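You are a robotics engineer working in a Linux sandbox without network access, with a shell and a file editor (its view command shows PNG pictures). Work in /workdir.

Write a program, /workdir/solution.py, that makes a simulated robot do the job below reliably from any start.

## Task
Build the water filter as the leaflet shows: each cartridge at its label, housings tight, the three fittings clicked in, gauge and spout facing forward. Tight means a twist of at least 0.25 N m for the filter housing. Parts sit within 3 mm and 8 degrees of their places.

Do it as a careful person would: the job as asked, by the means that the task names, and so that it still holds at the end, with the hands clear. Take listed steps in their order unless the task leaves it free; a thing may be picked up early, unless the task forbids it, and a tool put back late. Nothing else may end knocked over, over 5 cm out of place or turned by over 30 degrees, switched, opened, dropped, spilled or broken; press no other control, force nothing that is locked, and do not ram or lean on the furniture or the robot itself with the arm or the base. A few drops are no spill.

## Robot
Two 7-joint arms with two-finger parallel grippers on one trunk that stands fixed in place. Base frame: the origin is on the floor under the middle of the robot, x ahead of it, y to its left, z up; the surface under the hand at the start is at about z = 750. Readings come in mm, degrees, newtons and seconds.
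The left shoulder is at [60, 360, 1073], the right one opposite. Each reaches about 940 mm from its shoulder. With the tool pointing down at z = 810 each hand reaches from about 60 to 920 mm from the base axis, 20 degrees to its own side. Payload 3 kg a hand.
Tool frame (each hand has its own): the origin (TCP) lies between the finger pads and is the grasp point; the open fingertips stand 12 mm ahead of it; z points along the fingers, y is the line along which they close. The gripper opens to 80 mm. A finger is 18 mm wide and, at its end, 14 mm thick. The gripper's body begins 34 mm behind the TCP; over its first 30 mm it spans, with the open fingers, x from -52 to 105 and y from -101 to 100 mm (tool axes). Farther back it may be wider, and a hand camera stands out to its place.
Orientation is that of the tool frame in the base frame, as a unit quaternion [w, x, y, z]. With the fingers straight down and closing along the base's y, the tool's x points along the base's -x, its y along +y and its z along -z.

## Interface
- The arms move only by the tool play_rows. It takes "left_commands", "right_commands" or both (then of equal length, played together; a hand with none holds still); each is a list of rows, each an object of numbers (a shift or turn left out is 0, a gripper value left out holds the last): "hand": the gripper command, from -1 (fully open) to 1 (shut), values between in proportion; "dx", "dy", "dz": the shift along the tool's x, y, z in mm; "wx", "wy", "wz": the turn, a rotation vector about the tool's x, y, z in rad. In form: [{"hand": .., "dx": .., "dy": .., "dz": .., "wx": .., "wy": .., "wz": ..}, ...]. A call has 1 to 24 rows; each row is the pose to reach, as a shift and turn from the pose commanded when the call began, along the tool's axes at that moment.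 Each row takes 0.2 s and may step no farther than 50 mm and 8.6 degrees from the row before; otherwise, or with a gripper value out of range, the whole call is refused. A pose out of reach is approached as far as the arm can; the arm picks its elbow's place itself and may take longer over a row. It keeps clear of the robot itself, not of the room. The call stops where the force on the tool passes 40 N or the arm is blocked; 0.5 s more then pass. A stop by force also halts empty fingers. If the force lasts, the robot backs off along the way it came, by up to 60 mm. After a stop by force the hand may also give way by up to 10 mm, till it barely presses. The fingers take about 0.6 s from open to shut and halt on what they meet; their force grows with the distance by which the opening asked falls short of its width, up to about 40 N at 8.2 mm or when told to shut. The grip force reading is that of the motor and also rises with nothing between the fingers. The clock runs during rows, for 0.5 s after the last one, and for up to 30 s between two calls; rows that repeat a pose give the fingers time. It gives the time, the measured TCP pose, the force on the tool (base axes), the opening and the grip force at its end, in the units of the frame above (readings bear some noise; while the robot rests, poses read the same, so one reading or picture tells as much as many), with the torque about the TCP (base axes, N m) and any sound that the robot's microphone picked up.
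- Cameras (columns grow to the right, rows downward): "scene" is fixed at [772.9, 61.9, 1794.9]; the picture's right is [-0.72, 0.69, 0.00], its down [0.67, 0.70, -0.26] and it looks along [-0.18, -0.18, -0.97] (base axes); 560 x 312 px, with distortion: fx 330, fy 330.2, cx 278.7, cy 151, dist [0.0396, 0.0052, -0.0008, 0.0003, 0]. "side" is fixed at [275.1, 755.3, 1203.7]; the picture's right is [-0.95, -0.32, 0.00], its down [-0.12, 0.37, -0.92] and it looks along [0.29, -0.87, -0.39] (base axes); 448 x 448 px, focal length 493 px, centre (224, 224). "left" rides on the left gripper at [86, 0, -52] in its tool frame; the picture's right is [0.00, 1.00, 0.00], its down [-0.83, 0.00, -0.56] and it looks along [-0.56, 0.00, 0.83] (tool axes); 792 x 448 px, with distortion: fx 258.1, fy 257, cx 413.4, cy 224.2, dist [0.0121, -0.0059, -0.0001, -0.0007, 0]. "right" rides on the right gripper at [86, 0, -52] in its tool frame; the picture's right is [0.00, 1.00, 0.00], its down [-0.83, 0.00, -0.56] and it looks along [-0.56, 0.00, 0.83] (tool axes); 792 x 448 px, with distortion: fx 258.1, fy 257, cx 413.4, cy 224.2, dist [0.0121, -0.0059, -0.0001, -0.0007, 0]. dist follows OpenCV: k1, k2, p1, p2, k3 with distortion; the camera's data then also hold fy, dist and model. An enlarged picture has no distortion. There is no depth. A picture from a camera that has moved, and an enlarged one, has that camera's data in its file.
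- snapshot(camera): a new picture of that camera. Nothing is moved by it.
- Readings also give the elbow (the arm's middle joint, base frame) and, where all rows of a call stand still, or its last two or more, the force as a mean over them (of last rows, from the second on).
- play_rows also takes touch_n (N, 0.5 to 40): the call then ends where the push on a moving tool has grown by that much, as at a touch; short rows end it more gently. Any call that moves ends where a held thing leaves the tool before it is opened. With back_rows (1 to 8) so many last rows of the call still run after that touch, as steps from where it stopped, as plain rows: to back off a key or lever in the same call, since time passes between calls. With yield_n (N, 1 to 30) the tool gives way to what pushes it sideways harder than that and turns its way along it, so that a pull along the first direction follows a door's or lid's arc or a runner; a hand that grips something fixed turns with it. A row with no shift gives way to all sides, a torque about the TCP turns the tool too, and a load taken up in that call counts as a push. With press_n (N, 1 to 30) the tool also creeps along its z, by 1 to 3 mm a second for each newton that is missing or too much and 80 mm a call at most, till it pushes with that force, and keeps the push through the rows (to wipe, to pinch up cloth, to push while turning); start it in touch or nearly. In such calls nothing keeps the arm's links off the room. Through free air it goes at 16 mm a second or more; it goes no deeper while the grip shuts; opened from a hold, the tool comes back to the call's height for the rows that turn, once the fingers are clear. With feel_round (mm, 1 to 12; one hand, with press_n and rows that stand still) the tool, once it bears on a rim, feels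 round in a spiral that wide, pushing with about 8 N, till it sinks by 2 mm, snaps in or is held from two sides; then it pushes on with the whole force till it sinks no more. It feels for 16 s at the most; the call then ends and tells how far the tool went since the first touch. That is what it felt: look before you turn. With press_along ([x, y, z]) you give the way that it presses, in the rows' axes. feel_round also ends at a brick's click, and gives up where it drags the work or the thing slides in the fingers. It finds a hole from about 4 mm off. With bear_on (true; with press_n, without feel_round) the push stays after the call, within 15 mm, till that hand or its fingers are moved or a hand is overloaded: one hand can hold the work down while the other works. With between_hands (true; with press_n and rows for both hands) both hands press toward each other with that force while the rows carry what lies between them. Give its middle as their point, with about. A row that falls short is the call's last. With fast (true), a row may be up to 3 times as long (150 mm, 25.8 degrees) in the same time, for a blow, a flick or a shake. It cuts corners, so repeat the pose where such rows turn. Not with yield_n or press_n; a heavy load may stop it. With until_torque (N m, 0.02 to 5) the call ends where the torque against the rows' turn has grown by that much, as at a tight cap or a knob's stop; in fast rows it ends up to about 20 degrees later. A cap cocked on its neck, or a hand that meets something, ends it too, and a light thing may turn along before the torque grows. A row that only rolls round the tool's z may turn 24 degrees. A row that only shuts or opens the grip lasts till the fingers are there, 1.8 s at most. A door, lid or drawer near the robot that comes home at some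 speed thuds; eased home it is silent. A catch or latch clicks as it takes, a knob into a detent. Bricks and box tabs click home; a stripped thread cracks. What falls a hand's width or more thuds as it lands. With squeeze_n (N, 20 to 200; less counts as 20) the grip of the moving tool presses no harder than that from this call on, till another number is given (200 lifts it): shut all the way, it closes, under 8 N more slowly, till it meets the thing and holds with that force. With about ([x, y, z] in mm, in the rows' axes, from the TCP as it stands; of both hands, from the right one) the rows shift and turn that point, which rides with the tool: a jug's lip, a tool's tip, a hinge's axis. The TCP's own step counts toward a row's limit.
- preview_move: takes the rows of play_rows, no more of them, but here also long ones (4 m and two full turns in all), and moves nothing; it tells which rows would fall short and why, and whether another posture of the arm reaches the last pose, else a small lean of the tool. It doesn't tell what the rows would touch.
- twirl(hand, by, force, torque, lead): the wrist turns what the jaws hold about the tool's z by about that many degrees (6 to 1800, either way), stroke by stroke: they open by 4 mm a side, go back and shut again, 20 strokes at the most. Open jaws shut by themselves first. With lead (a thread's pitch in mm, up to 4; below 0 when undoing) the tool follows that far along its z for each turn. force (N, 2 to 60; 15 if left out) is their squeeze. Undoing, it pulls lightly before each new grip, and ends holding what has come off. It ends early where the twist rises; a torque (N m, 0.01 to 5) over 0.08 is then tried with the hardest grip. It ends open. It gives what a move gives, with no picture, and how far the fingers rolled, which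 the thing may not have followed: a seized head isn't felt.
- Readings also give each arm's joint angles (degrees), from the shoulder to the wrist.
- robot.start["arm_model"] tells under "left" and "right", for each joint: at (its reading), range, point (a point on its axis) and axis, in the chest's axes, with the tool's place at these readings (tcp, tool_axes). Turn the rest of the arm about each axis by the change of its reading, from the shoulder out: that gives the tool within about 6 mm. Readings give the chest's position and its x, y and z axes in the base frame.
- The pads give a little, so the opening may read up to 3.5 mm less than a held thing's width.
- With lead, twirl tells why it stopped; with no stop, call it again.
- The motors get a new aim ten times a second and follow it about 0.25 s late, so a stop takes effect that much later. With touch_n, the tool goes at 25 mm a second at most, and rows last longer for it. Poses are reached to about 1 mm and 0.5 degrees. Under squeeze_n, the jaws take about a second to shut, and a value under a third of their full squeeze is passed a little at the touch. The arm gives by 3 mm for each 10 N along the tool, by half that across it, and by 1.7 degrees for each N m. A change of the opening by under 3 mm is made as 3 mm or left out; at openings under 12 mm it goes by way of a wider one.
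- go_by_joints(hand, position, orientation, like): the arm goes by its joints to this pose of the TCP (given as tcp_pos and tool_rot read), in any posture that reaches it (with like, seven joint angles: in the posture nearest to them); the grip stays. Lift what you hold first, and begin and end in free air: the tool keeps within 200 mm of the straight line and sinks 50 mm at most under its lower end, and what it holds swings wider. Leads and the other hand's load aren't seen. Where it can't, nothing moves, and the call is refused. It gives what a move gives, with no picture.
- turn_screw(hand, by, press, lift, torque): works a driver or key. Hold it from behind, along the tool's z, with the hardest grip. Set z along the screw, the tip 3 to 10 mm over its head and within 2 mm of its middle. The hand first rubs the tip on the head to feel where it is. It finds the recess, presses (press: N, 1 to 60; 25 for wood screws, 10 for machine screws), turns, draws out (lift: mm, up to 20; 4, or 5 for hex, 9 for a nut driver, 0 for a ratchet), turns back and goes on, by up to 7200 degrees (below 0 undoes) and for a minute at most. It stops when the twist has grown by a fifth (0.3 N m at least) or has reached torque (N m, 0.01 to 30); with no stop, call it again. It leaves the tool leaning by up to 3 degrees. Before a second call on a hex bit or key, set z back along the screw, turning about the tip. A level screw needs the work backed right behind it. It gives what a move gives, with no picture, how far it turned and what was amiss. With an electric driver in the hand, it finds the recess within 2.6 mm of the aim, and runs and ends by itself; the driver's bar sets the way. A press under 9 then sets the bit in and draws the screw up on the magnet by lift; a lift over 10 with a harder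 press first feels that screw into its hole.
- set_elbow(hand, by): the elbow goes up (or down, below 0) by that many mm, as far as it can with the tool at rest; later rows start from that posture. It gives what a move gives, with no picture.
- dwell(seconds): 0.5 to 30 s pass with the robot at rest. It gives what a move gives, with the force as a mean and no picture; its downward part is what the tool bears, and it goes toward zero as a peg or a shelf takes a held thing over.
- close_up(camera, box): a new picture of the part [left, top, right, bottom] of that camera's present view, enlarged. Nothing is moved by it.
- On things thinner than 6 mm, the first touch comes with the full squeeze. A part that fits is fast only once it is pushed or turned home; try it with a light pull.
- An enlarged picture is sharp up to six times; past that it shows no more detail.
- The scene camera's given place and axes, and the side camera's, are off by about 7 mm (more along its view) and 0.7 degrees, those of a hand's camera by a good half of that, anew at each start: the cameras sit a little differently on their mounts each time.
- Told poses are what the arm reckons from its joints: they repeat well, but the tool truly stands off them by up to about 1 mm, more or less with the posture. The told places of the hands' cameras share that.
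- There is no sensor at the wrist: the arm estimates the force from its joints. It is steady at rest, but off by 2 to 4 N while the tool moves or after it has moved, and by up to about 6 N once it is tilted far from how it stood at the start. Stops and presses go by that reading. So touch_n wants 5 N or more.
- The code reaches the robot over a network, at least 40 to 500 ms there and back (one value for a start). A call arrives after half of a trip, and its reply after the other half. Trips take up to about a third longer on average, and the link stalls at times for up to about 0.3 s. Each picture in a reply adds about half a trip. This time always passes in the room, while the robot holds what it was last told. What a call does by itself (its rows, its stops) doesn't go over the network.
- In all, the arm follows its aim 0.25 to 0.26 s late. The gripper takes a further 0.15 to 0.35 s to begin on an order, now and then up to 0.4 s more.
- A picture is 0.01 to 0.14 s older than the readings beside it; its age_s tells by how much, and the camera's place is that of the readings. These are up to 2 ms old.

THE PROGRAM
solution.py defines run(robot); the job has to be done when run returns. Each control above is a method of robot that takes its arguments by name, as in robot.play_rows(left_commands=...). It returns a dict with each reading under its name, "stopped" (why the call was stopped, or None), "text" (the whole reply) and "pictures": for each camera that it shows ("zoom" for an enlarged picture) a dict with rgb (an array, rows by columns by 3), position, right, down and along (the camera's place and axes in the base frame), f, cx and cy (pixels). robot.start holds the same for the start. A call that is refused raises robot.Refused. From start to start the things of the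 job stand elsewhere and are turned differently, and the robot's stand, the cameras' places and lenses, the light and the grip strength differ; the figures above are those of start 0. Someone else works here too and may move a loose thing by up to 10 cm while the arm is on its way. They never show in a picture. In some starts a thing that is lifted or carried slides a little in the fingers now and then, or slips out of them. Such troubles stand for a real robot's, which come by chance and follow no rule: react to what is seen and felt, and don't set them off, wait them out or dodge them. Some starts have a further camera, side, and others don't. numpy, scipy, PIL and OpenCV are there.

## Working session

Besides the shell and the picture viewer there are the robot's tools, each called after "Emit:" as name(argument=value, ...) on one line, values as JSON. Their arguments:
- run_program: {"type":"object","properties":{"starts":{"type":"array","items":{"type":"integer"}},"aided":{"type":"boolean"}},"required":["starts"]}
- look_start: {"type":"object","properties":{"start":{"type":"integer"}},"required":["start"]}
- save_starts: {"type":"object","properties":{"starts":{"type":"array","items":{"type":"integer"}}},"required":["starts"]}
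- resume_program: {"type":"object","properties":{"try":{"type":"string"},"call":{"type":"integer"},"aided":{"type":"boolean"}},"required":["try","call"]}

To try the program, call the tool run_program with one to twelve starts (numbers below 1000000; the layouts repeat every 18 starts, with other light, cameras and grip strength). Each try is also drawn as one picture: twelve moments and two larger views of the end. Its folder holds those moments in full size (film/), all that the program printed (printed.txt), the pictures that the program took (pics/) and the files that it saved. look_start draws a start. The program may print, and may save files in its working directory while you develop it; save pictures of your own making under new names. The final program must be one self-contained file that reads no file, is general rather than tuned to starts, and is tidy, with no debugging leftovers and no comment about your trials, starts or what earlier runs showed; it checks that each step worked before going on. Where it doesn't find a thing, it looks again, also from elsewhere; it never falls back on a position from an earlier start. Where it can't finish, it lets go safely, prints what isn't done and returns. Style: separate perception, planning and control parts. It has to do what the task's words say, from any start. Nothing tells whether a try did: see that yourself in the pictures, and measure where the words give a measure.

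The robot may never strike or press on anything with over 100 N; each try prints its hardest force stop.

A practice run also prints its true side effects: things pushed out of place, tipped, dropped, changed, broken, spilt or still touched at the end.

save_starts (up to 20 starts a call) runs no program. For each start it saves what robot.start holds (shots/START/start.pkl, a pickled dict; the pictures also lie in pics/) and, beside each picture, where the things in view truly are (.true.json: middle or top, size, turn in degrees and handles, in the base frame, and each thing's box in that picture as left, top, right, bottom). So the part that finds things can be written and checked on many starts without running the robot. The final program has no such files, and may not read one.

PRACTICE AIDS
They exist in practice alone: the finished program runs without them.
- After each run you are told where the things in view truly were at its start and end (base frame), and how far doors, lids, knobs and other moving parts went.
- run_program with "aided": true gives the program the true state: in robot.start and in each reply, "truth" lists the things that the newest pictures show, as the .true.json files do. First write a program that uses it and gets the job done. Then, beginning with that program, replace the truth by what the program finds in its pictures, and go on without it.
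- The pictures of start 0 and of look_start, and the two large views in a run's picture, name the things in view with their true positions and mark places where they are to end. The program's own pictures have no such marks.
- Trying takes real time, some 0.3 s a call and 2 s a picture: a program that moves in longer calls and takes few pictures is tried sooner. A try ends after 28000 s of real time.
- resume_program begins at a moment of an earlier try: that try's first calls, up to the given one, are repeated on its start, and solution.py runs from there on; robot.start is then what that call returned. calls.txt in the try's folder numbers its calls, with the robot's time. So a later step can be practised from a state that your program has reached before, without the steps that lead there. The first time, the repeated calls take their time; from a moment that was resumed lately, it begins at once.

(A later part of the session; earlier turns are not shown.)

```bash
cd /workdir; cat src/32_find.py
```

```text
def find_board(views):
    poses = [shift(700, 0, TABLE_HEIGHT + BOARD_THICKNESS) @ turn(Z, yaw) for yaw in range(-30, 31, 3)]
    return refit_board(views, scan(BOARD, poses, patch(270, 9), views, 7, stride=2)[0].pose)


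def refit_board(views, rough):
    pose = refine(BOARD, rough, views, leeway((20, 20, 0.5), (0.1, 0.1, 3)), 0 * Z, (8, 6, 4, 3, 2, 1.5, 1)).pose
    pose = at_height(level(pose), TABLE_HEIGHT + BOARD_THICKNESS)
    return Match(pose, support(BOARD, pose, views, 5)[0])


def find_base(views, board):
    poses = [board @ shift(40, 0, BASE_HEIGHT) @ turn(Z, yaw) for yaw in range(-45, 46, 3)]
    rough = scan(ROUGH_BASE, poses, patch(140, 5), views, 4, stride=3)[0].pose
    pose = refine(ROUGH_BASE, rough, views, leeway((10, 10, 1), (0.1, 0.1, 3)), 0 * Z, (3, 2, 1.5)).pose
    pose = at_height(level(pose), rough[2, 3])
    return Match(pose, support(ROUGH_BASE, pose, views, 2.5)[0])


def read_labels(views, base):
    """The cartridge that each seat's label asks for."""
    tones = []
    for label in LABELS:
        spots = [view.project(carry(base, label + patch(3, 3)))[0] for view in views]
        tones.append(np.median([view.tone(spot[None], 1)[0].mean(0)
                                for view, spot in zip(views, spots) if view.shows(spot).all()], 0))
    green = max(range(3), key=lambda seat: tones[seat] @ GREEN)
    black = max({0, 1, 2} - {green}, key=lambda seat: tones[seat] @ DARK)
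    return [MINERAL if seat == green else CARBON if seat == black else SEDIMENT for seat in range(3)]


@dataclass
class Bench:
    """Where the board and the base lie."""
    board: np.ndarray
    base: np.ndarray

    def surface(self, points):
        """The height of the top that lies under each point."""
        def over(frame, half):
            return (np.abs(carry(inverse(frame), points)[..., :2]) < half).all(-1)

        return (TABLE_HEIGHT + BOARD_THICKNESS * over(self.board, (170, 350))
                + BASE_HEIGHT * over(self.base @ shift(-15, 0, 0), (58, 160)))

    def solids(self, parts):
        return ([solid.at(self.board) for solid in FURNITURE] + [solid.at(self.base) for solid in BASE_SOLIDS]
                + [solid for part in parts for solid in part.solids])

    def blockers(self, parts):
        """The round things that may hide a part."""
        return ([solid.at(self.base) for solid in BASE.solids]
                + [Rod(spot, spot + 13 * Z, 11).at(self.board) for spot in HOLDERS.values()]
                + [solid for part in parts if not part.kind.shape.clear for solid in part.solids])

    def has_room_for(self, part):
        """Whether a part would lie over the table, and in front of the leaflet, whose pictures look like parts."""
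        _, aside, ahead = carry(inverse(self.board @ LEAFLET), part.outline).T
        return (ahead[np.abs(aside) < 212] > -8).all() and part.outline[:, 2].min() > TABLE_HEIGHT - 6

    def resting(self, kind, rest, point, yaw):
        """The pose of a part in this rest, with its middle over the point."""
        over = point - carry(turn(Z, yaw) @ rest, kind.middle)
        return shift(over[0], over[1], self.surface(point)) @ turn(Z, yaw) @ rest

    def levelled(self, kind, pose):
        """The resting pose that comes nearest to a pose."""
        options = []
        for rest in kind.rests:
            axis = 2 if abs(rest[2, 2]) < 0.5 else 0
            yaw = heading(pose[:3, axis]) - heading(rest[:3, axis])
            options.append(self.resting(kind, rest, carry(pose, kind.middle), yaw))
        return min(options, key=lambda other: apart(kind, pose, other))


def apart(kind, a, b):
    """How far two poses of a part differ, in mm."""
    marks = kind.middle + kind.size / 2 * np.array([Z, -Z] if kind.round else [Z, -Z, X])
    return norm(carry(a, marks) - carry(b, marks), axis=1).max()


def colour_merit(kind, views, bench, points):
    """How much each of a level grid of points outdoes its surroundings in the part's colour."""
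    total, weight = np.zeros((2, *points.shape[:2]))
    for view in views:
        pixels, scale = view.project(points)
        sight = points - view.eye
        behind = carry(inverse(bench.board), view.eye + sight * (TABLE_HEIGHT - view.eye[2]) / sight[..., 2:])
        shown = view.shows(pixels) & (behind[..., 0] > TABLE_FRONT) & (behind[..., 1] < TABLE_LEFT)
        if not shown.any():
            continue
        colour = view.tone(pixels, 1.5) @ kind.key
        colour = np.where(shown, colour - np.median(colour[shown]), 0)
        colour -= cv2.medianBlur(np.clip(128 + 16 * colour, 0, 255).astype(np.uint8), 41) / 16 - 8
        if kind is RINGS:
            hoop = (np.abs(norm(patch(32, 4), axis=1) - 26) < 3).reshape(17, 17)
            colour = cv2.filter2D(colour, -1, hoop / hoop.sum())
        total += shown * scale * np.tanh(0.6 * colour)
        weight += shown * scale
    return cv2.GaussianBlur(total / (weight + 0.2), (0, 0), 3 if kind.size > 70 else 1)


def colour_peaks(kind, views, bench, heights):
    """The places at these heights over the tops that have the part's colour, the best first."""
    xs, ys = np.arange(TABLE_FRONT, 331, 4), np.arange(-560, TABLE_LEFT, 4)
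    ground = carry(bench.board, lattice(xs, ys, [0])).reshape(len(xs), len(ys), 3)
    ground[..., 2] = bench.surface(ground)
    points = np.array([ground + height * Z for height in heights])
    merit = np.array([colour_merit(kind, views, bench, layer) for layer in points])
    merit[:, np.outer(xs > 190, ys < -20)] = 0  # the leaflet pictures the same parts
    if kind.count == 1:  # a single part makes a summit, while several may make a ridge
        merit[merit < cv2.dilate(merit.max(0), np.ones((9, 9)))] /= 2
    peaks = []
    while len(peaks) < 3 * kind.count + 4 and merit.max() > 0.05:
        peaks.append(points[np.unravel_index(merit.argmax(), merit.shape)])
        merit[:, norm((ground - peaks[-1])[..., :2], axis=-1) < 30] = 0
    return peaks


def nearest(views, point):
    return sorted(views, key=lambda view: norm(view.eye - point))[:3]


def guesses(kind, rest, spot, bench, views, blockers):
    """The likeliest poses of a part in one rest with its coloured spot near this one."""
    step = 10 if kind.size > 70 else 15
    yaws = [0] if kind.round and rest[2, 2] ** 2 > 0.5 else range(0, 180 if kind in CARTRIDGES else 360, step)
    poses = [bench.resting(kind, rest, spot + carry(turn(Z, yaw) @ rest, kind.middle)
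                           - carry(turn(Z, yaw) @ rest, kind.spot), yaw) for yaw in yaws]
    offsets = patch(60, 5) if kind.shape.chrome else patch(20, 4) if kind.size > 70 else patch(9, 3)
    return scan(kind.shape, poses, offsets, nearest(views, spot), 3.5 if kind.size > 70 else 2.2, blockers, 2)[:2]


def propped(kind, pose, views, blockers):
    """The likeliest pose, near a level one, of a part that leans on something."""
    for angles, reach, step in (((15, 30, 45), 16, 4), ((8,), 4, 2)):
        middle, ticks = carry(pose, kind.middle), spaced(-reach, reach, step)
        turns = [SAME, turn(Z, 10), turn(Z, -10)] + [turn(axis, angle) for axis in circle(8) for angle in angles]
        best = scan(kind.shape, [around(middle, tipped) @ pose for tipped in turns],
                    lattice(ticks, ticks, ticks + reach / 4), nearest(views, middle), 0.8 * step, blockers, 2)[0]
        pose = best.pose
    return best


def rough_poses(kind, views, bench, blockers, thorough):
    """Poses worth a fit, the best first; a thorough search also covers how a dropped part may lie."""
    rough = []
    for rest in kind.rests:
        spots = []
        if in_holder(kind, rest):
            for holder in HOLDERS.values():
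                poses = [bench.board @ shift(holder) @ turn(Z, yaw) @ rest for yaw in range(0, 360, 10)]
                rough += scan(kind.shape, poses, patch(2, 2), views, 2.2, blockers)[:2]
        elif not kind.shape.chrome:
            spots = colour_peaks(kind, views, bench, carry(rest, kind.spot)[2] + np.array([0, 20][:1 + thorough]))
        elif thorough:  # chrome has no colour of its own
            spots = carry(bench.board, lattice((-130, -10, 120), spaced(-360, 360, 120), [0]))
        for spot in spots:
            rough += guesses(kind, rest, spot, bench, views, blockers)
    rough = distinct(kind, rough, 12 + 5 * kind.count if thorough else 3 + 5 * kind.count)
    if thorough:
        return distinct(kind, [propped(kind, pose, views, blockers) for pose in rough], 3 + 3 * kind.count)
    return rough


def distinct(kind, matches, count):
    poses = []
    for match in sorted(matches, key=lambda match: -match.score):
        if len(poses) < count and all(apart(kind, match.pose, other) > 7 for other in poses):
            poses.append(match.pose)
    return poses


def collar_first(pose, views):
    """A housing's pose, turned end for end if its far end is the bluer one."""
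    hoop, lead = circle(36), 0
    for view in views:
        near = hoop[dot(hoop, unit(carry(inverse(pose), view.eye) * (1, 1, 0))) > 0.3]
        bands = view.project(carry(pose, [27.5 * near + z * Z for z in (2, 6, 10, 93, 89, 85)]))[0]
        if view.shows(bands).mean() > 0.8:
            blueness = np.median(view.tone(bands, 1) @ PALE_BLUE, axis=1)
            side_on = norm(unit(carry(inverse(pose), view.eye) - HOUSINGS.middle)[:2])
            lead += (blueness[:3].max() - blueness[3:].max()) * side_on ** 4
    return pose if lead >= 0 else pose @ around(HOUSINGS.middle, turn(X, 180))


def fit_part(kind, pose, views, firmness, reaches, blockers, trust=0):
    """Fit a part to the pictures, minding the poses that have nearly the same outline."""
    def fitted(start):
        return refine(kind.shape, start, views, firmness, kind.middle, reaches, blockers)

    best = fitted(pose)
    if kind is HOUSINGS and abs(pose[2, 2]) < 0.5:
        return fitted(collar_first(best.pose, views))
    if kind is GAUGE and (reverse := fitted(pose @ turn(Z, 180))).score > best.score + trust:
        return reverse
    return best


def overlap(a, b):
    """Whether two parts would fill the same room."""
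    if not (a.solids and b.solids):
        return norm(a.middle - b.middle) < 30
    cores = np.vstack([np.linspace(rod.start, rod.end, 7)[1:-1] for rod in a.solids])
    radii = np.repeat([rod.radius for rod in a.solids], 5)
    return any((rod.distance(cores) < np.minimum(0.5 * radii, 5)).any() for rod in b.solids)


def find_parts(kind, views, bench, known, hints=(), doubted=(), thorough=False):
    """All likely parts of a kind that are not among the known ones, the best first."""
    blockers, found = bench.blockers(known), []
    firmness = leeway(8, 10) if thorough else leeway((8, 8, 1), (1, 1, 10))
    for start in [*rough_poses(kind, views, bench, blockers, thorough), *hints]:
        close = nearest(views, place(start))
        pose = fit_part(kind, start, close, firmness, (4, 3, 2, 1.5, 1), blockers).pose
        score = support(kind.shape, pose, close, 1.5, blockers=blockers)[0]
        rested = bench.levelled(kind, pose)
        if apart(kind, pose, rested) < 4:
            pose = rested
        elif thorough:  # so free a fit finds more edges by chance
            score -= 0.07
        doubt = 0.2 * any(other.kind is kind and apart(kind, pose, other.pose) < 10 for other in doubted)
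        found.append(Part(kind, pose, score - doubt))
    parts = []
    for part in sorted(found, key=lambda part: -part.score):
        crowded = any(overlap(part, other) or overlap(other, part) for other in known + parts)
        if part.score > kind.shape.likely and bench.has_room_for(part) and not crowded:
            parts.append(part)
    return parts


def look_closely(part, views, bench, blockers):
    """The pose of a loose part that lies within some mm of where it is believed to be."""
    kind, rested = part.kind, bench.levelled(part.kind, part.pose)
    yaws = [0] if kind.round and part.upright else (0, -6, 6, -12, 12)
    poses = [around(carry(rested, kind.middle), turn(Z, yaw)) @ rested for yaw in yaws]
    rough = scan(kind.shape, poses, patch(10, 2), views, 1.6, blockers)[0].pose
    best = fit_part(kind, rough, views, leeway((5, 5, 0.15), (0.3, 0.3, 8)), (2, 1.5, 1, 0.7, 0.5), blockers, 0.05)
    for start in (best.pose, scan(kind.shape, [part.pose], patch(10, 2), views, 1.6, blockers)[0].pose):
        askew = refine(kind.shape, start, views, leeway((5, 5, 1), 6), kind.middle,
                       (3, 2, 1.5, 1, 0.7, 0.5), blockers)
        if askew.score > best.score + 0.07:
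            best = askew
    return Part(kind, *best)


def assembly(goals):
    """The base with the parts that are built in; rings may lie off centre and are left out."""
    shape = Shape().add(BASE, SAME)
    for goal in goals:
        if goal.state == DONE and goal.kind not in (RINGS, SPOUT):
            shape.add(goal.kind.shape, goal.pose(SAME, goal.home))
    return shape


def locate(shape, pose, pivot, view, blockers, yaw_leeway):
    """The pose of a thing that stands level within a centimetre of where it is believed to be."""
    rough = scan(shape, [pose], patch(10.5, 1.5), [view], 1.2, blockers)[0].pose
    return refine(shape, rough, [view], leeway((3, 3, 0.15), (0.05, 0.05, yaw_leeway)), pivot,
                  (1.5, 1, 0.7, 0.5, 0.4), blockers)


def likeliest(shape, fits, view, blockers=()):
    """The fit that the most edges bear out; the first is the expected one and gets a head start."""
    counts = [view.shows(view.project(shape.edges(fit.pose, view.eye, [*blockers, *view.blockers]).points)[0]).sum()
              for fit in fits]
    merits = [fit.score * count / max(*counts, 1) for fit, count in zip(fits, counts)]
    merits[0] += 0.05
    return fits[np.argmax(merits)]


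def look_at_held(kind, hold, first_tool, view):
    """A held part's pose in the tool frame.

    The camera lies in the plane in which a part can move between the pads, and tells little about
    that.  So a stiff part counts as unmoved, unless it has plainly slid down since it was picked up.
    """
    tool, limp = view.tool, kind is RINGS
    downs = unit(-np.array([first_tool[2, :3], tool[2, :3]]) * (1, 0, 1))
    slides = lattice(spaced(0, 12, 1.5), spaced(-6, 15, 1.5)) @ downs @ tool[:3, :3].T
    swings = [tool @ turn(Y, angle) @ hold for angle in ((0, -8, 8, -16, 16) if limp else (0,))]
    firmness = leeway((1, 0.25, 1), (0.6, 2, 1), tool) if limp else leeway(0.4, 0.3)
    starts = [tool @ hold] + [rough.pose for rough in scan(kind.shape, swings, slides, [view], 1.3)[:3]]
    best = likeliest(kind.shape, [refine(kind.shape, start, [view], firmness, place(inverse(hold)),
                                         (1.5, 1, 0.7, 0.5, 0.4)) for start in starts], view)
    moved = limp or apart(kind, best.pose, tool @ hold) > 4
    return Match(inverse(tool) @ best.pose if moved else hold, best.score)


def look_at_facing(kind, pose, view, blockers):
    """The pose of a fitting that stands in its port, but may have turned in the fingers."""
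    turns = [pose @ turn(Z, yaw) for yaw in range(-24, 25, 2)]
    rough = scan(kind.shape, turns, np.outer(spaced(-4, 4, 2), Z), [view], 1, blockers)[0].pose
    return refine(kind.shape, rough, [view], leeway((0.3, 0.3, 2), (0.3, 0.3, 5)), 0 * Z, (1, 0.7, 0.5, 0.4), blockers)


def look_at_seated(kind, home, view, blockers):
    """The pose of a part that should be at home, but may have stuck higher up or askew."""
    leans = [SAME] + [turn(axis, 10) for axis in circle(8)]
    rough = scan(kind.shape, [home @ lean for lean in leans], np.outer(spaced(0, 18, 1.5), Z), [view], 1.3, blockers)
    fits = [refine(kind.shape, start, [view], leeway((1.5, 1.5, 1), 3), kind.middle, (2, 1.5, 1, 0.7, 0.5), blockers)
            for start in (home, rough[0].pose)]
    return likeliest(kind.shape, fits, view, blockers)


@dataclass
class World:
    """What is believed about the bench, the goals and the loose parts."""
    bench: Bench
    steps: list
    loose: list = field(default_factory=list)
    doubted: list = field(default_factory=list)  # parts that a closer look did not bear out

    @property
    def goals(self):
        return [goal for step in self.steps for goal in step]

    def due(self):
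        """The unfinished goals of the first step that has any."""
        unfinished = ([goal for goal in step if goal.state != DONE] for step in self.steps)
        return next(filter(None, unfinished), [])

    def parts(self, but=None):
        """All parts that are not in a hand, but for one part or that of one goal."""
        return ([part for part in self.loose if part is not but]
                + [goal.part(self.bench.base) for goal in self.goals if goal.state != OPEN and goal is not but])

    def blockers(self, but=None):
        return self.bench.blockers(self.parts(but))

    def in_the_way(self, goal):
        """The loose parts that lie over a goal's seat."""
        seat = carry(self.bench.base, goal.spot)
        return [part for part in self.loose
                if norm((part.outline - seat)[:, :2], axis=1).min() < (15 if goal.kind.stem else 26)]

    def take_stock(self, views):
        """Find the board, the base and every loose part anew."""
        bench, before = self.bench, self.loose
        board, base = refit_board(views, bench.board), find_base(views, bench.board)
        if board.score > BOARD.likely:
            bench.board = board.pose
        if base.score > BASE.likely and any(np.greater(gap(base.pose, bench.base), (4, 1.5))):
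            bench.base = base.pose
        self.loose = []
        for kind in KINDS:
            wanted = sum(goal.kind is kind and goal.state == OPEN for goal in self.goals)
            hints = [part.pose for part in before if part.kind is kind]
            hints += [goal.pose(bench.base, height) for goal in self.due() if goal.kind is kind and goal.state == OPEN
                      for height in {goal.home, goal.landing, goal.entry}]
            parts = find_parts(kind, views, bench, self.parts(), hints, self.doubted)[:wanted] if wanted else []
            plain = sum(part.score > kind.shape.likely + 0.2 for part in parts)
            if plain < wanted and any(goal.kind is kind for goal in self.due()):
                hints += [part.pose for part in parts]
                parts = find_parts(kind, views, bench, self.parts(), hints, self.doubted, True)[:wanted]
            self.loose += parts
        # A ring that lies round a spigot only needs pressing down.
        for goal, part in itertools.product(self.steps[0], list(self.loose)):
            if goal.state == OPEN and part.kind is RINGS and norm(goal.part(bench.base).middle - part.middle) < 20:
                goal.state = PLACED
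                self.loose.remove(part)
```

```bash
cd /workdir; cat src/40_plan.py; cat src/50_control.py
```

```text
# ======================================================================================
# Planning
# ======================================================================================

SIDES = {"left": 1, "right": -1}
UPPER_ARM, FOREARM, FOREARM_SET, WRIST_LINK, HAND_LENGTH = 326.6, 392.8, 12.1, 88, 207
ROLL_MIDDLE, ROLL_RANGE = -45, 164  # of the last joint
RUN_UP = 35  # the last stretch of a reach, made along the fingers
CRUISING_HEIGHT = 870  # of an empty hand, which then passes over any loose part
MARGINS, CROWDING = (2, 4, 6, 10, 16, 24), np.array([np.inf, 9, 4, 2, 0.8, 0.25, 0])
REGRASP = 4

Posture = namedtuple("Posture", "wrist span swing bend roll")
Move = namedtuple("Move", "cost part side grasp pick drop goal")  # without a goal, the part is only put down
Stroke = namedtuple("Stroke", "cost side grasp start sweep")


@functools.cache
def hand_outline(opening):
    """Points on the hand (tool frame), and how much of a margin each one needs below itself."""
    fingers = [Block((-9, opening / 2 + set_back, low), (9, opening / 2 + set_back + 14, high), turn(Z, side))
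               for side in (0, 180) for set_back, low, high in ((0, -9, 12), (6, -22, -12), (12, -34, -24))]
    body = [Block((-21, -102, -110), (21, 102, -35)), Block((-53, -15, -87), (-28, 15, -47)),
            Block((-16, -16, -15), (16, 16, 15), shift(96, 0, -70) @ turn(Y, -34)),
            Block((30, -12, -100), (80, 12, -80)), Block((-25, -95, -165), (25, -45, -120)),
            Rod(-110 * Z, -260 * Z, 47)]
    fingers = np.vstack([solid.skin(14) for solid in fingers])
    body = np.vstack([solid.skin(13) for solid in body[:4]] + [solid.skin(24) for solid in body[4:]])
    return np.vstack([fingers, body]), np.r_[np.zeros(len(fingers)), np.full(len(body), 0.5)]


def spread(poses, points):
    """The points as carried by each of many poses."""
    return points @ poses[:, :3, :3].transpose(0, 2, 1) + place(poses)[:, None]


class Relief:
    """The heights of all solids as seen from above, widened by each of the margins."""
    CORNER, CELL, CELLS = np.array([250, -800]), 2, np.array([500, 800])

    def __init__(self, solids):
        top = np.full(self.CELLS, TABLE_HEIGHT, np.float32)
        points = np.vstack([solid.skin(2.5) for solid in solids])
        np.maximum.at(top, self.cells(points), points[:, 2])
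        layers = []
        for cells in range(1, MARGINS[-1] // self.CELL + 1):
            top = cv2.dilate(top, cv2.getStructuringElement(cv2.MORPH_RECT if cells % 2 else cv2.MORPH_CROSS, (3, 3)))
            layers += [top] * (cells * self.CELL in MARGINS)
        self.layers = layers

    def cells(self, points):
        index = np.clip(((points[..., :2] - self.CORNER) / self.CELL).astype(int), 0, self.CELLS - 1)
        return index[..., 0], index[..., 1]

    def crowding(self, clouds, below=0):
        """For each cloud of points, a cost that grows as its margin shrinks."""
        cells = self.cells(clouds)
        kept = sum((clouds[..., 2] - below * margin >= layer[cells]).all(-1)
                   for margin, layer in zip(MARGINS, self.layers))
        return CROWDING[kept]

    def depth(self, clouds, margin):
        """For each cloud of points, how far it reaches under the top of anything within the margin."""
        return (self.layers[MARGINS.index(margin)][self.cells(clouds)] - clouds[..., 2]).max(-1)


def posture(shoulder, tools):
    """How an arm stands, elbow up, at these tool poses.

    Span is the way from shoulder to wrist; swing, bend and roll are the wrist's three joints.
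    """
    ahead, tool_x = tools[:, :3, 2], tools[:, :3, 0]
    flange, link = place(tools) - HAND_LENGTH * ahead, unit(place(tools) - shoulder)
    for _ in range(8):
        link = unit(link - dot(link, ahead)[:, None] * ahead)
        wrist = flange - WRIST_LINK * link
        span, out = norm(wrist - shoulder, axis=1), unit((wrist - shoulder) * (1, 1, 0))
        at_wrist = np.arccos(np.clip((span ** 2 + FOREARM ** 2 - UPPER_ARM ** 2) / (2 * span * FOREARM), -1, 1))
        dip = (np.arcsin((shoulder[2] - wrist[:, 2]) / span) + at_wrist + math.radians(FOREARM_SET))[:, None]
        forearm, above = np.cos(dip) * out - np.sin(dip) * Z, np.sin(dip) * out + np.cos(dip) * Z
        sideways = dot(ahead, np.cross(Z, out))
        # Leaning straight outward, the wrist bends back a little rather than swing round.
        pull = forearm + 0.35 * np.exp(-(sideways[:, None] / 0.2) ** 2) * above
        link = link + 3 * (pull - dot(pull, ahead)[:, None] * ahead)
    link = unit(link)
    swing = np.degrees(np.arctan2(sideways, dot(pull - ahead, above)))
    roll = np.degrees(np.arctan2(dot(np.cross(link, tool_x), ahead), -dot(link, tool_x)))
    return Posture(wrist, span, swing, angle_between(forearm, ahead),
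                   wrapped(np.sign(shoulder[1]) * roll, ROLL_MIDDLE))


def strain(shoulder, tools):
    """A cost for each tool pose that grows as the arm nears its limits."""
    arm = posture(shoulder, tools)
    spare = np.array([(UPPER_ARM + FOREARM - 8 - arm.span) / 40, (arm.span - 245) / 50,
                      (125 - np.abs(arm.swing)) / 50, arm.bend / 30 + 0.1,
                      (ROLL_RANGE - 12 - np.abs(arm.roll - ROLL_MIDDLE)) / 45])
    across = np.maximum(-np.sign(shoulder[1]) * place(tools)[:, 1], 0) / 150
    cost = np.array([4, 2, 2, 2, 2]) @ np.maximum(1 - spare, 0) ** 2 + across ** 2 + np.abs(arm.roll) / 400
    return np.where((spare > 0).all(0), cost, np.inf)


def descent_strain(shoulder, tools):
    """The strain of standing at each tool pose and of coming down to it."""
    return np.maximum(strain(shoulder, tools), strain(shoulder, shift(0, 0, 105) @ tools))


def run_up(tool):
    return tool @ shift(0, 0, -RUN_UP)


def lean_and_yaw(tool):
    lean = tilt(-Z, tool[:3, 2])
    return rotation_vector(lean), heading(-(lean.T @ tool)[:3, 0])


def glide(shoulder, start, roll, end, stride):
    """Tool poses from start to end that turn the way round which the last joint, now at roll, allows."""
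    states = []
    for tool, joint in ((start, roll), (end, posture(shoulder, end[None]).roll[0])):
        lean, yaw = lean_and_yaw(tool)
        yaw = wrapped(yaw, np.sign(shoulder[1]) * joint + heading(place(tool) - shoulder))
        states.append(np.r_[place(tool), np.degrees(lean), yaw])
    change = states[1] - states[0]
    count = math.ceil(max(norm(change[:3]) / stride, (norm(change[3:6]) + abs(change[6])) / 7.5, 1))
    return np.array([shift(state[:3]) @ turn(state[3:6], 1) @ turn(Z, state[6]) @ DOWN
                     for state in np.linspace(*states, count + 1)])


def straight(start, end, stride):
    """Poses after start on the straight way to end."""
    step = untwist(end @ inverse(start), place(start))
    count = math.ceil(max(norm(step[:3]) / stride, math.degrees(norm(step[3:])) / min(stride, 7.5), 1))
    return [twist(step * k / count, place(start)) @ start for k in range(1, count + 1)]


def lifted_clear(path, points, relief, floor):
    """The path, raised in gentle slopes as far as these points (tool frame) need to pass over everything."""
    grounded = spread(np.array([at_height(tool, 0) for tool in path]), points)
    needs = np.min([relief.depth(grounded, margin) + 20 + 4 * (16 - margin) for margin in (2, 6, 16)], 0)
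    steps = np.abs(np.subtract.outer(range(len(path)), range(len(path))))
    heights = (needs - 20 * np.maximum(steps - 1, 0)).max(1)
    return np.array([at_height(tool, max(height, floor, tool[2, 3])) for tool, height in zip(path, heights)])


def within_reach(shoulder, tool):
    """A pose to look from, drawn toward the shoulder if it has to be."""
    inward = unit((shoulder - place(tool)) * (1, 1, 0))
    nearer = np.array([shift(inward * way) @ tool for way in range(0, 300, 10)])
    return nearer[np.isfinite(descent_strain(shoulder, nearer)).argmax()]


def beside(shoulder, tool):
    """A pose for a second look at what the tool points at, from the easier side."""
    sides = np.array([tool @ shift(0, aside, 0) for aside in (70, -70)])
    return within_reach(shoulder, sides[descent_strain(shoulder, sides).argmin()])


def route(shoulder, start, roll, target, points, relief, loaded):
    """The legs of a way up and over everything to a tool pose, or to the lowest free place above it."""
    stride, floor = (30, 0) if loaded else (44, CRUISING_HEIGHT)
    end = lifted_clear([target], points, relief, floor)[0]
    path = lifted_clear(glide(shoulder, start, roll, end, stride), points, relief, floor)
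    if path[:, 2, 3].max() > max(1000, start[2, 3], end[2, 3]):
        # Tall furniture is in the way: turn the hand nearer to the robot.
        halt = shoulder + (480, -shoulder[1] / 2, -130)
        halts = [start, shift(halt - place(start)) @ start, shift(halt - place(end)) @ end, end]
        rolls = [roll, *posture(shoulder, np.array(halts[1:3])).roll]
        detour = np.vstack([glide(shoulder, a, joint, b, stride) for a, joint, b in zip(halts, rolls, halts[1:])])
        path = min(path, lifted_clear(detour, points, relief, floor), key=lambda way: way[:, 2, 3].max())
    rise = [straight(start, path[0], 0.7 * stride)] if path[0, 2, 3] > start[2, 3] + 1 else []
    descent = [straight(path[-1], end, 14)] if path[-1, 2, 3] > end[2, 3] + 1 else []
    return [*rise, path[1:], *descent]


class Planner:
    """Chooses the hand, the grasp and any stops on the way that bring a part to its goal."""

    def __init__(self, shoulders):
        self.shoulders = shoulders
        self.shunned = []  # (side, tool pose) that proved not to work

    def tool_costs(self, side, tools):
        cost = descent_strain(self.shoulders[side], tools)
        for bad in (pose for shunned_side, pose in self.shunned if shunned_side == side):
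            alike = np.einsum("nij,ij->n", tools[:, :3, :3], bad[:3, :3]) > 1 + 2 * math.cos(math.radians(22))
            cost += 12 * (alike & (norm(place(tools) - place(bad), axis=1) < 15))
        return cost

    def rate(self, kind, pose, relief):
        """The cost of each hand and grasp for a part at a pose, and the tool poses that have it."""
        spins = np.array([pose @ turn(Z, spin) for spin in (range(0, 360, 10) if kind.round else [0])])
        tools = spins @ np.array([grasp.pose for grasp in kind.grasps])[:, None]
        lean = angle_between(tools[..., :3, 2], -Z)
        costs = np.full((len(SIDES), *lean.shape), np.inf)
        usable = (lean < 56) & (np.abs(tools[..., 2, 1]) < 0.4)
        if usable.any():
            for row, side in zip(costs, SIDES):
                row[usable] = self.tool_costs(side, tools[usable]) + (lean[usable] / 32) ** 2
                if kind is RINGS:  # the same hand presses a ring down from over its middle
                    centred = tools[usable]
                    centred[:, :2, 3] = pose[:2, 3]
                    row[usable] += strain(self.shoulders[side], centred)
        for number, grasp in enumerate(kind.grasps):
            usable = np.isfinite(costs[:, number]).any(0)
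            if usable.any():
                here, (points, below) = tools[number, usable], hand_outline(grasp.opening)
                crowding = np.maximum(*(relief.crowding(spread(at, points), below) for at in (here, run_up(here))))
                for row, side in zip(costs, SIDES):
                    wrists = posture(self.shoulders[side], here).wrist[:, None] + 60 * circle(16) - 55 * Z
                    row[number, usable] += np.maximum(crowding, relief.crowding(wrists, 0.5))
        return costs.min(2), tools[np.arange(len(kind.grasps)), costs.argmin(2)]

    @staticmethod
    def stops(part, bench, others, relief):
        """Free places to put a part down at, with their costs."""
        kind, outline = part.kind, part.kind.outline
        spots = carry(bench.board, lattice(np.arange(-125, 126, 25), np.arange(-300, 301, 25), [0]))
        reach = circle(24) * np.array([0.2, 0.4, 0.6])[:, None, None] * (kind.size / 1.2 + 12)
        costs = relief.crowding(spots[:, None] + reach.reshape(-1, 3) + 0.1 * Z)
        costs += norm(spots - part.middle, axis=1) / 400
        options = []
        for _ in range(8):
            if costs.min() < 6:
                spot, cost = spots[costs.argmin()], costs.min()
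                costs[norm(spots - spot, axis=1) < 70] = np.inf
                options += [(cost, bench.resting(kind, rest, spot, yaw))
                            for rest in kind.rests[kind.stem or kind is RINGS:]
                            for yaw in ([0] if rest[2, 2] > 0.5 else range(0, 360, 30))]
        for spot in carry(bench.board, list(HOLDERS.values())) if kind.stem else ():
            if all(rod.distance(spot + np.outer((5, 15, 25), Z)).min() > 9 for other in others for rod in other.solids):
                poses = np.array([shift(spot) @ turn(Z, yaw) @ kind.rests[0]
                                  for yaw in ([0] if kind.round else range(0, 360, 30))])
                options += zip(relief.crowding(spread(poses, outline[outline[:, 2] > 20])), poses)
        return [(cost, pose) for cost, pose in options if np.isfinite(cost)]

    def seatings(self, goal, bench, others):
        """The cost of each hand and grasp for putting a part onto its seat, and the tool poses that have it."""
        target = goal.pose(bench.base, goal.landing)
        beside = Relief([solid for solid in bench.solids(others)
                         if isinstance(solid, Block) or norm((solid.start - place(target))[:2]) > 5])
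        costs, tools = self.rate(goal.kind, target, beside)
        slants = np.array([grasp.slant for grasp in goal.kind.grasps])
        return costs + np.where(slants <= (45 if goal.kind.stem else 30), slants / 12, np.inf), tools

    def next_move(self, part, goal, bench, others):
        """The first move of the cheapest way to the goal; its cost is infinite if there is none."""
        kind, target, relief = part.kind, goal.pose(bench.base, goal.landing), Relief(bench.solids(others))
        pick_costs, picks = self.rate(kind, part.pose, relief)
        onward, drops = self.seatings(goal, bench, others)
        onward += norm(place(target) - part.middle) / 300
        direct = np.ones(onward.shape, bool)
        if np.isfinite(pick_costs).any() and (pick_costs + onward).min() > 2 * REGRASP:
            stops = [(cost, *self.rate(kind, pose, relief)) for cost, pose in self.stops(part, bench, others, relief)]
            for cost, costs, tools in 3 * stops:
                by_stop = cost + REGRASP + costs + (costs + onward).min()
                better = by_stop < onward
                onward[better], drops[better], direct[better] = by_stop[better], tools[better], False
        best = np.unravel_index((pick_costs + onward).argmin(), onward.shape)
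        return Move((pick_costs + onward)[best], part, list(SIDES)[best[0]], kind.grasps[best[1]],
                    picks[best], drops[best], goal if direct[best] else None)

    def screw_stroke(self, housing, relief):
        """The hand and grasp with the best clockwise stroke round a housing on its thread."""
        strokes, turns = [Stroke(np.inf, *[None] * 4)], np.arange(0, -720, -10)
        for side, grasp in itertools.product(SIDES, HOUSINGS.grasps):
            if grasp.slant <= 30:
                tools = np.array([housing @ turn(Z, angle) @ grasp.pose for angle in turns])
                points, below = hand_outline(grasp.opening - 4)
                costs = self.tool_costs(side, tools) + relief.crowding(spread(tools, points), below) / 4
                for first, sweep in itertools.product(range(36), range(4, 29)):
                    cost = costs[first:first + sweep + 1].max() + 36 / sweep + grasp.slant / 10
                    strokes.append(Stroke(cost, side, grasp, turn(Z, turns[first]) @ grasp.pose, 10 * sweep))
        return min(strokes, key=lambda stroke: stroke.cost)


# ======================================================================================
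# Control
# ======================================================================================

ROW_FIELDS, ROWS_PER_CALL = ("dx", "dy", "dz", "wx", "wy", "wz"), 23
FULLY_OPEN, TOUCH = 80, 8
CAMERA_SPOT = np.array([86.3, 0, -52.4])  # in the tool frame
SERVO_PLAY = np.r_[[0.6] * 3, [0.005] * 3]  # how far a free tool stands off its command


class Setback(Exception):
    """A step went otherwise than planned."""


class Blocked(Setback):
    """A step failed in a way that another grasp or tool pose may avoid."""


def row(step):
    return dict(zip(ROW_FIELDS, np.asarray(step, float).tolist()))


class Arm:
    """One arm with its gripper and its camera."""

    def __init__(self, robot, side):
        self.robot, self.side = robot, side
        self.shoulder = np.add(robot.start["chest position"], robot.start["arm_model"][side]["point"][0])
        self.mount_error, self.reading_errors, self.clicks, self.shut = SAME, [], 0, False
        self.read(robot.start)
        self.lens = self.view(robot.start["pictures"][side])
        self.commanded, self.easy_joints = self.pose, self.joints

    def read(self, reply):
        def reading(name):
            return np.array(reply[f"{self.side}_{name}"])

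        self.reading = reading("tcp_pos")
        self.pose = shift(self.reading - np.median(self.reading_errors or [0], 0))
        self.pose[:3, :3] = Rotation.from_quat(np.roll(reading("tool_rot"), -1)).as_matrix()
        self.force, self.torque, self.joints = reading("ft_force"), reading("ft_torque"), reading("joint angles")
        self.width = float(reading("grip_width"))
        self.clicks += bool(re.search(r"heard:.*(snap|click)", reply["text"]))

    @property
    def height(self):
        return self.pose[2, 3]

    @property
    def roll(self):
        return self.joints[6]

    def command(self, rows, **options):
        """Play rows and tell whether something stopped them."""
        try:
            reply = self.robot.play_rows(**{f"{self.side}_commands": rows}, **options)
        except self.robot.Refused as refusal:
            raise Blocked(f"a move was refused: {refusal}") from refusal
        self.read(reply)
        # Rows count from the commanded pose, which is followed here as far as the readings agree.
        asked = self.commanded @ twist(np.array([rows[-1].get(name, 0.0) for name in ROW_FIELDS]), 0 * Z)
        play = np.clip(0.7 * untwist(inverse(self.pose) @ asked, 0 * Z), -SERVO_PLAY, SERVO_PLAY)
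        self.commanded = self.pose if reply["stopped"] else self.pose @ twist(play, 0 * Z)
        if "left the tool" in (reply["stopped"] or ""):
            raise Setback("a part slipped out of the fingers")
        return bool(reply["stopped"])

    def rows(self, poses):
        steps = [untwist(inverse(self.commanded) @ pose, 0 * Z) for pose in poses]
        for before, step in itertools.pairwise(steps):  # a turn may go on past half a circle
            step[3:] = min(step[3:], step[3:] - 2 * math.pi * unit(step[3:]), key=lambda way: norm(way - before[3:]))
        return [row(step) for step in steps]

    def follow(self, poses, **options):
        """Go through the poses and tell whether something stopped the tool."""
        for first in range(0, len(poses), ROWS_PER_CALL):
            batch = poses[max(first - 1, 0):first + ROWS_PER_CALL]
            if self.command(self.rows(batch), **options):
                return True
            if any(np.greater(gap(self.pose, batch[-1]), (12, 5))):
                raise Blocked(f"the {self.side} arm fell short of its aim")
        return False

    def fly(self, *legs):
        """Go through free air; the tool lags, so it is given time at each corner."""
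        if self.follow([pose for leg in legs for pose in [*leg, leg[-1], leg[-1]]][:-2]):
            raise Blocked(f"the {self.side} arm met something on its way")

    def line(self, target, stride):
        self.fly(straight(self.pose, target, stride))

    def settle(self, target):
        """Go to a nearby pose as exactly as the arm can."""
        for _ in range(3):
            if any(np.greater(gap(self.commanded, target), (0.5, 0.3))):
                self.line(target, 15)

    def feel(self, *targets, slack=3):
        """Go gently through some poses till the tool touches; tell how far short of the last it stopped."""
        path = [pose for a, b in itertools.pairwise([self.pose, *targets]) for pose in straight(a, b, 1.6)]
        for _ in range(4):
            before = self.pose
            touched = self.follow(path[2:-5:3] + path[-5:], touch_n=TOUCH)
            if not touched or gap(self.pose, path[-1])[0] < slack or gap(self.pose, before)[0] < 1.5:
                break
            path = path[np.argmin([gap(self.pose, pose)[0] for pose in path]):]
        return gap(self.pose, path[-1])[0]

    def lift(self, height, stride):
        """Pull gently upward and tell whether what the fingers hold came along."""
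        return not self.follow(straight(self.pose, shift(height * Z) @ self.pose, stride), touch_n=TOUCH)

    def feel_round(self):
        """Let a part that bears on a rim find its way in."""
        self.command([{"dz": 0}] * 4, press_n=10, feel_round=4, press_along=(-self.pose[2, :3]).tolist())

    def push_down(self):
        """Push straight down, harder and harder, till it clicks; then ease off."""
        down, free, top, clicks, pushed = -self.pose[2, :3], self.force[2], self.height, self.clicks, 0
        while self.clicks == clicks and pushed < 18 and self.force[2] - free < 31:
            pushed += 2
            if self.command([row(down), row(2 * down)]):
                return
        self.command([row(down * (top - self.height - pushed))])

    def spin(self, axis, degrees, pitch, step, **options):
        """Turn clockwise about an upward axis (tool frame) through the TCP, sinking by a thread's pitch."""
        count = math.ceil(abs(degrees) / step)
        for first in range(0, count, ROWS_PER_CALL):
            angles = np.arange(1, min(ROWS_PER_CALL, count - first) + 1) * degrees / count
            if self.command([row(np.r_[-axis * pitch * angle / 360, -axis * math.radians(angle)])
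                             for angle in angles], **options):
                return True
        return False

    def wring(self, axis, torque):
        """Turn on clockwise by small steps till the twist is there."""
        for _ in range(12):
            if self.torque[2] < torque:
                self.spin(axis, 1.3, 0, 2)

    def grip(self, opening):
        if self.shut or abs(self.width - opening) > 1:
            self.shut = opening == 0
            self.command([{"hand": float(np.clip(1 - 2 * opening / FULLY_OPEN, -1, 1))}])

    def release_ring(self, outward):
        """Open a little while shifting outward, as the finger inside the ring has little room."""
        self.shut = False
        self.command([{"hand": 0.7, "dy": outward}, {"dy": 2 * outward}, {"dy": 2 * outward}])

    def unwind(self, tool):
        """Go to a pose in free air with the joints much as they stood at the start."""
        with contextlib.suppress(self.robot.Refused):
            self.read(self.robot.go_by_joints(
                hand=self.side, position=place(tool).tolist(), like=self.easy_joints.tolist(),
                orientation=np.roll(Rotation.from_matrix(tool[:3, :3]).as_quat(), 1).tolist()))
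            self.commanded = self.pose

    def shortfall(self, poses):
        """The index of the first of these poses that the arm would not reach, or None."""
        preview = self.robot.preview_move(**{f"{self.side}_commands": self.rows(poses)})
        short = re.search(r"fall short\D*(\d+)", preview["text"])
        return int(short[1]) - 1 if short else None

    def view(self, picture):
        """Prepare a picture; the place of its camera also tells the TCP better than its own reading."""
        self.pose = shift(picture["position"] - carry(self.pose, CAMERA_SPOT)) @ self.pose
        self.reading_errors.append(self.reading - place(self.pose))
        tips = [(self.width / 2 + 7.5) * side * Y for side in (1, -1)]
        fingers = [Rod(tip + 12 * Z, tip - 12 * Z, 11) for tip in tips]
        fingers += [Rod(tip - 12 * Z, tip + 14 * unit(tip) - 36 * Z, 13) for tip in tips]
        return View(picture, self.pose, self.mount_error, [finger.at(self.pose) for finger in fingers])

    def snapshot(self):
        return self.view(self.robot.snapshot(camera=self.side)["pictures"][self.side])

    def zoom(self, points, margin=0):
        """An enlarged picture that holds these points and a margin as far as the camera sees them."""
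        self.lens.tool = self.pose
        self.lens.remount(self.mount_error)
        points = np.vstack([points + margin * corner for corner in lattice(*[(-0.7, 0.7)] * 3)])
        pixels, size = np.clip(self.lens.project(points)[0], 0, self.lens.size), self.lens.size
        half = size / 2 * np.clip((np.ptp(pixels, axis=0) / size).max(), 1 / 6, 1)
        middle = np.clip((pixels.min(0) + pixels.max(0)) / 2, half, size - half)
        box = np.r_[middle - half, middle + half].round().astype(int).tolist()
        return self.view(self.robot.close_up(camera=self.side, box=box)["pictures"]["zoom"])
```

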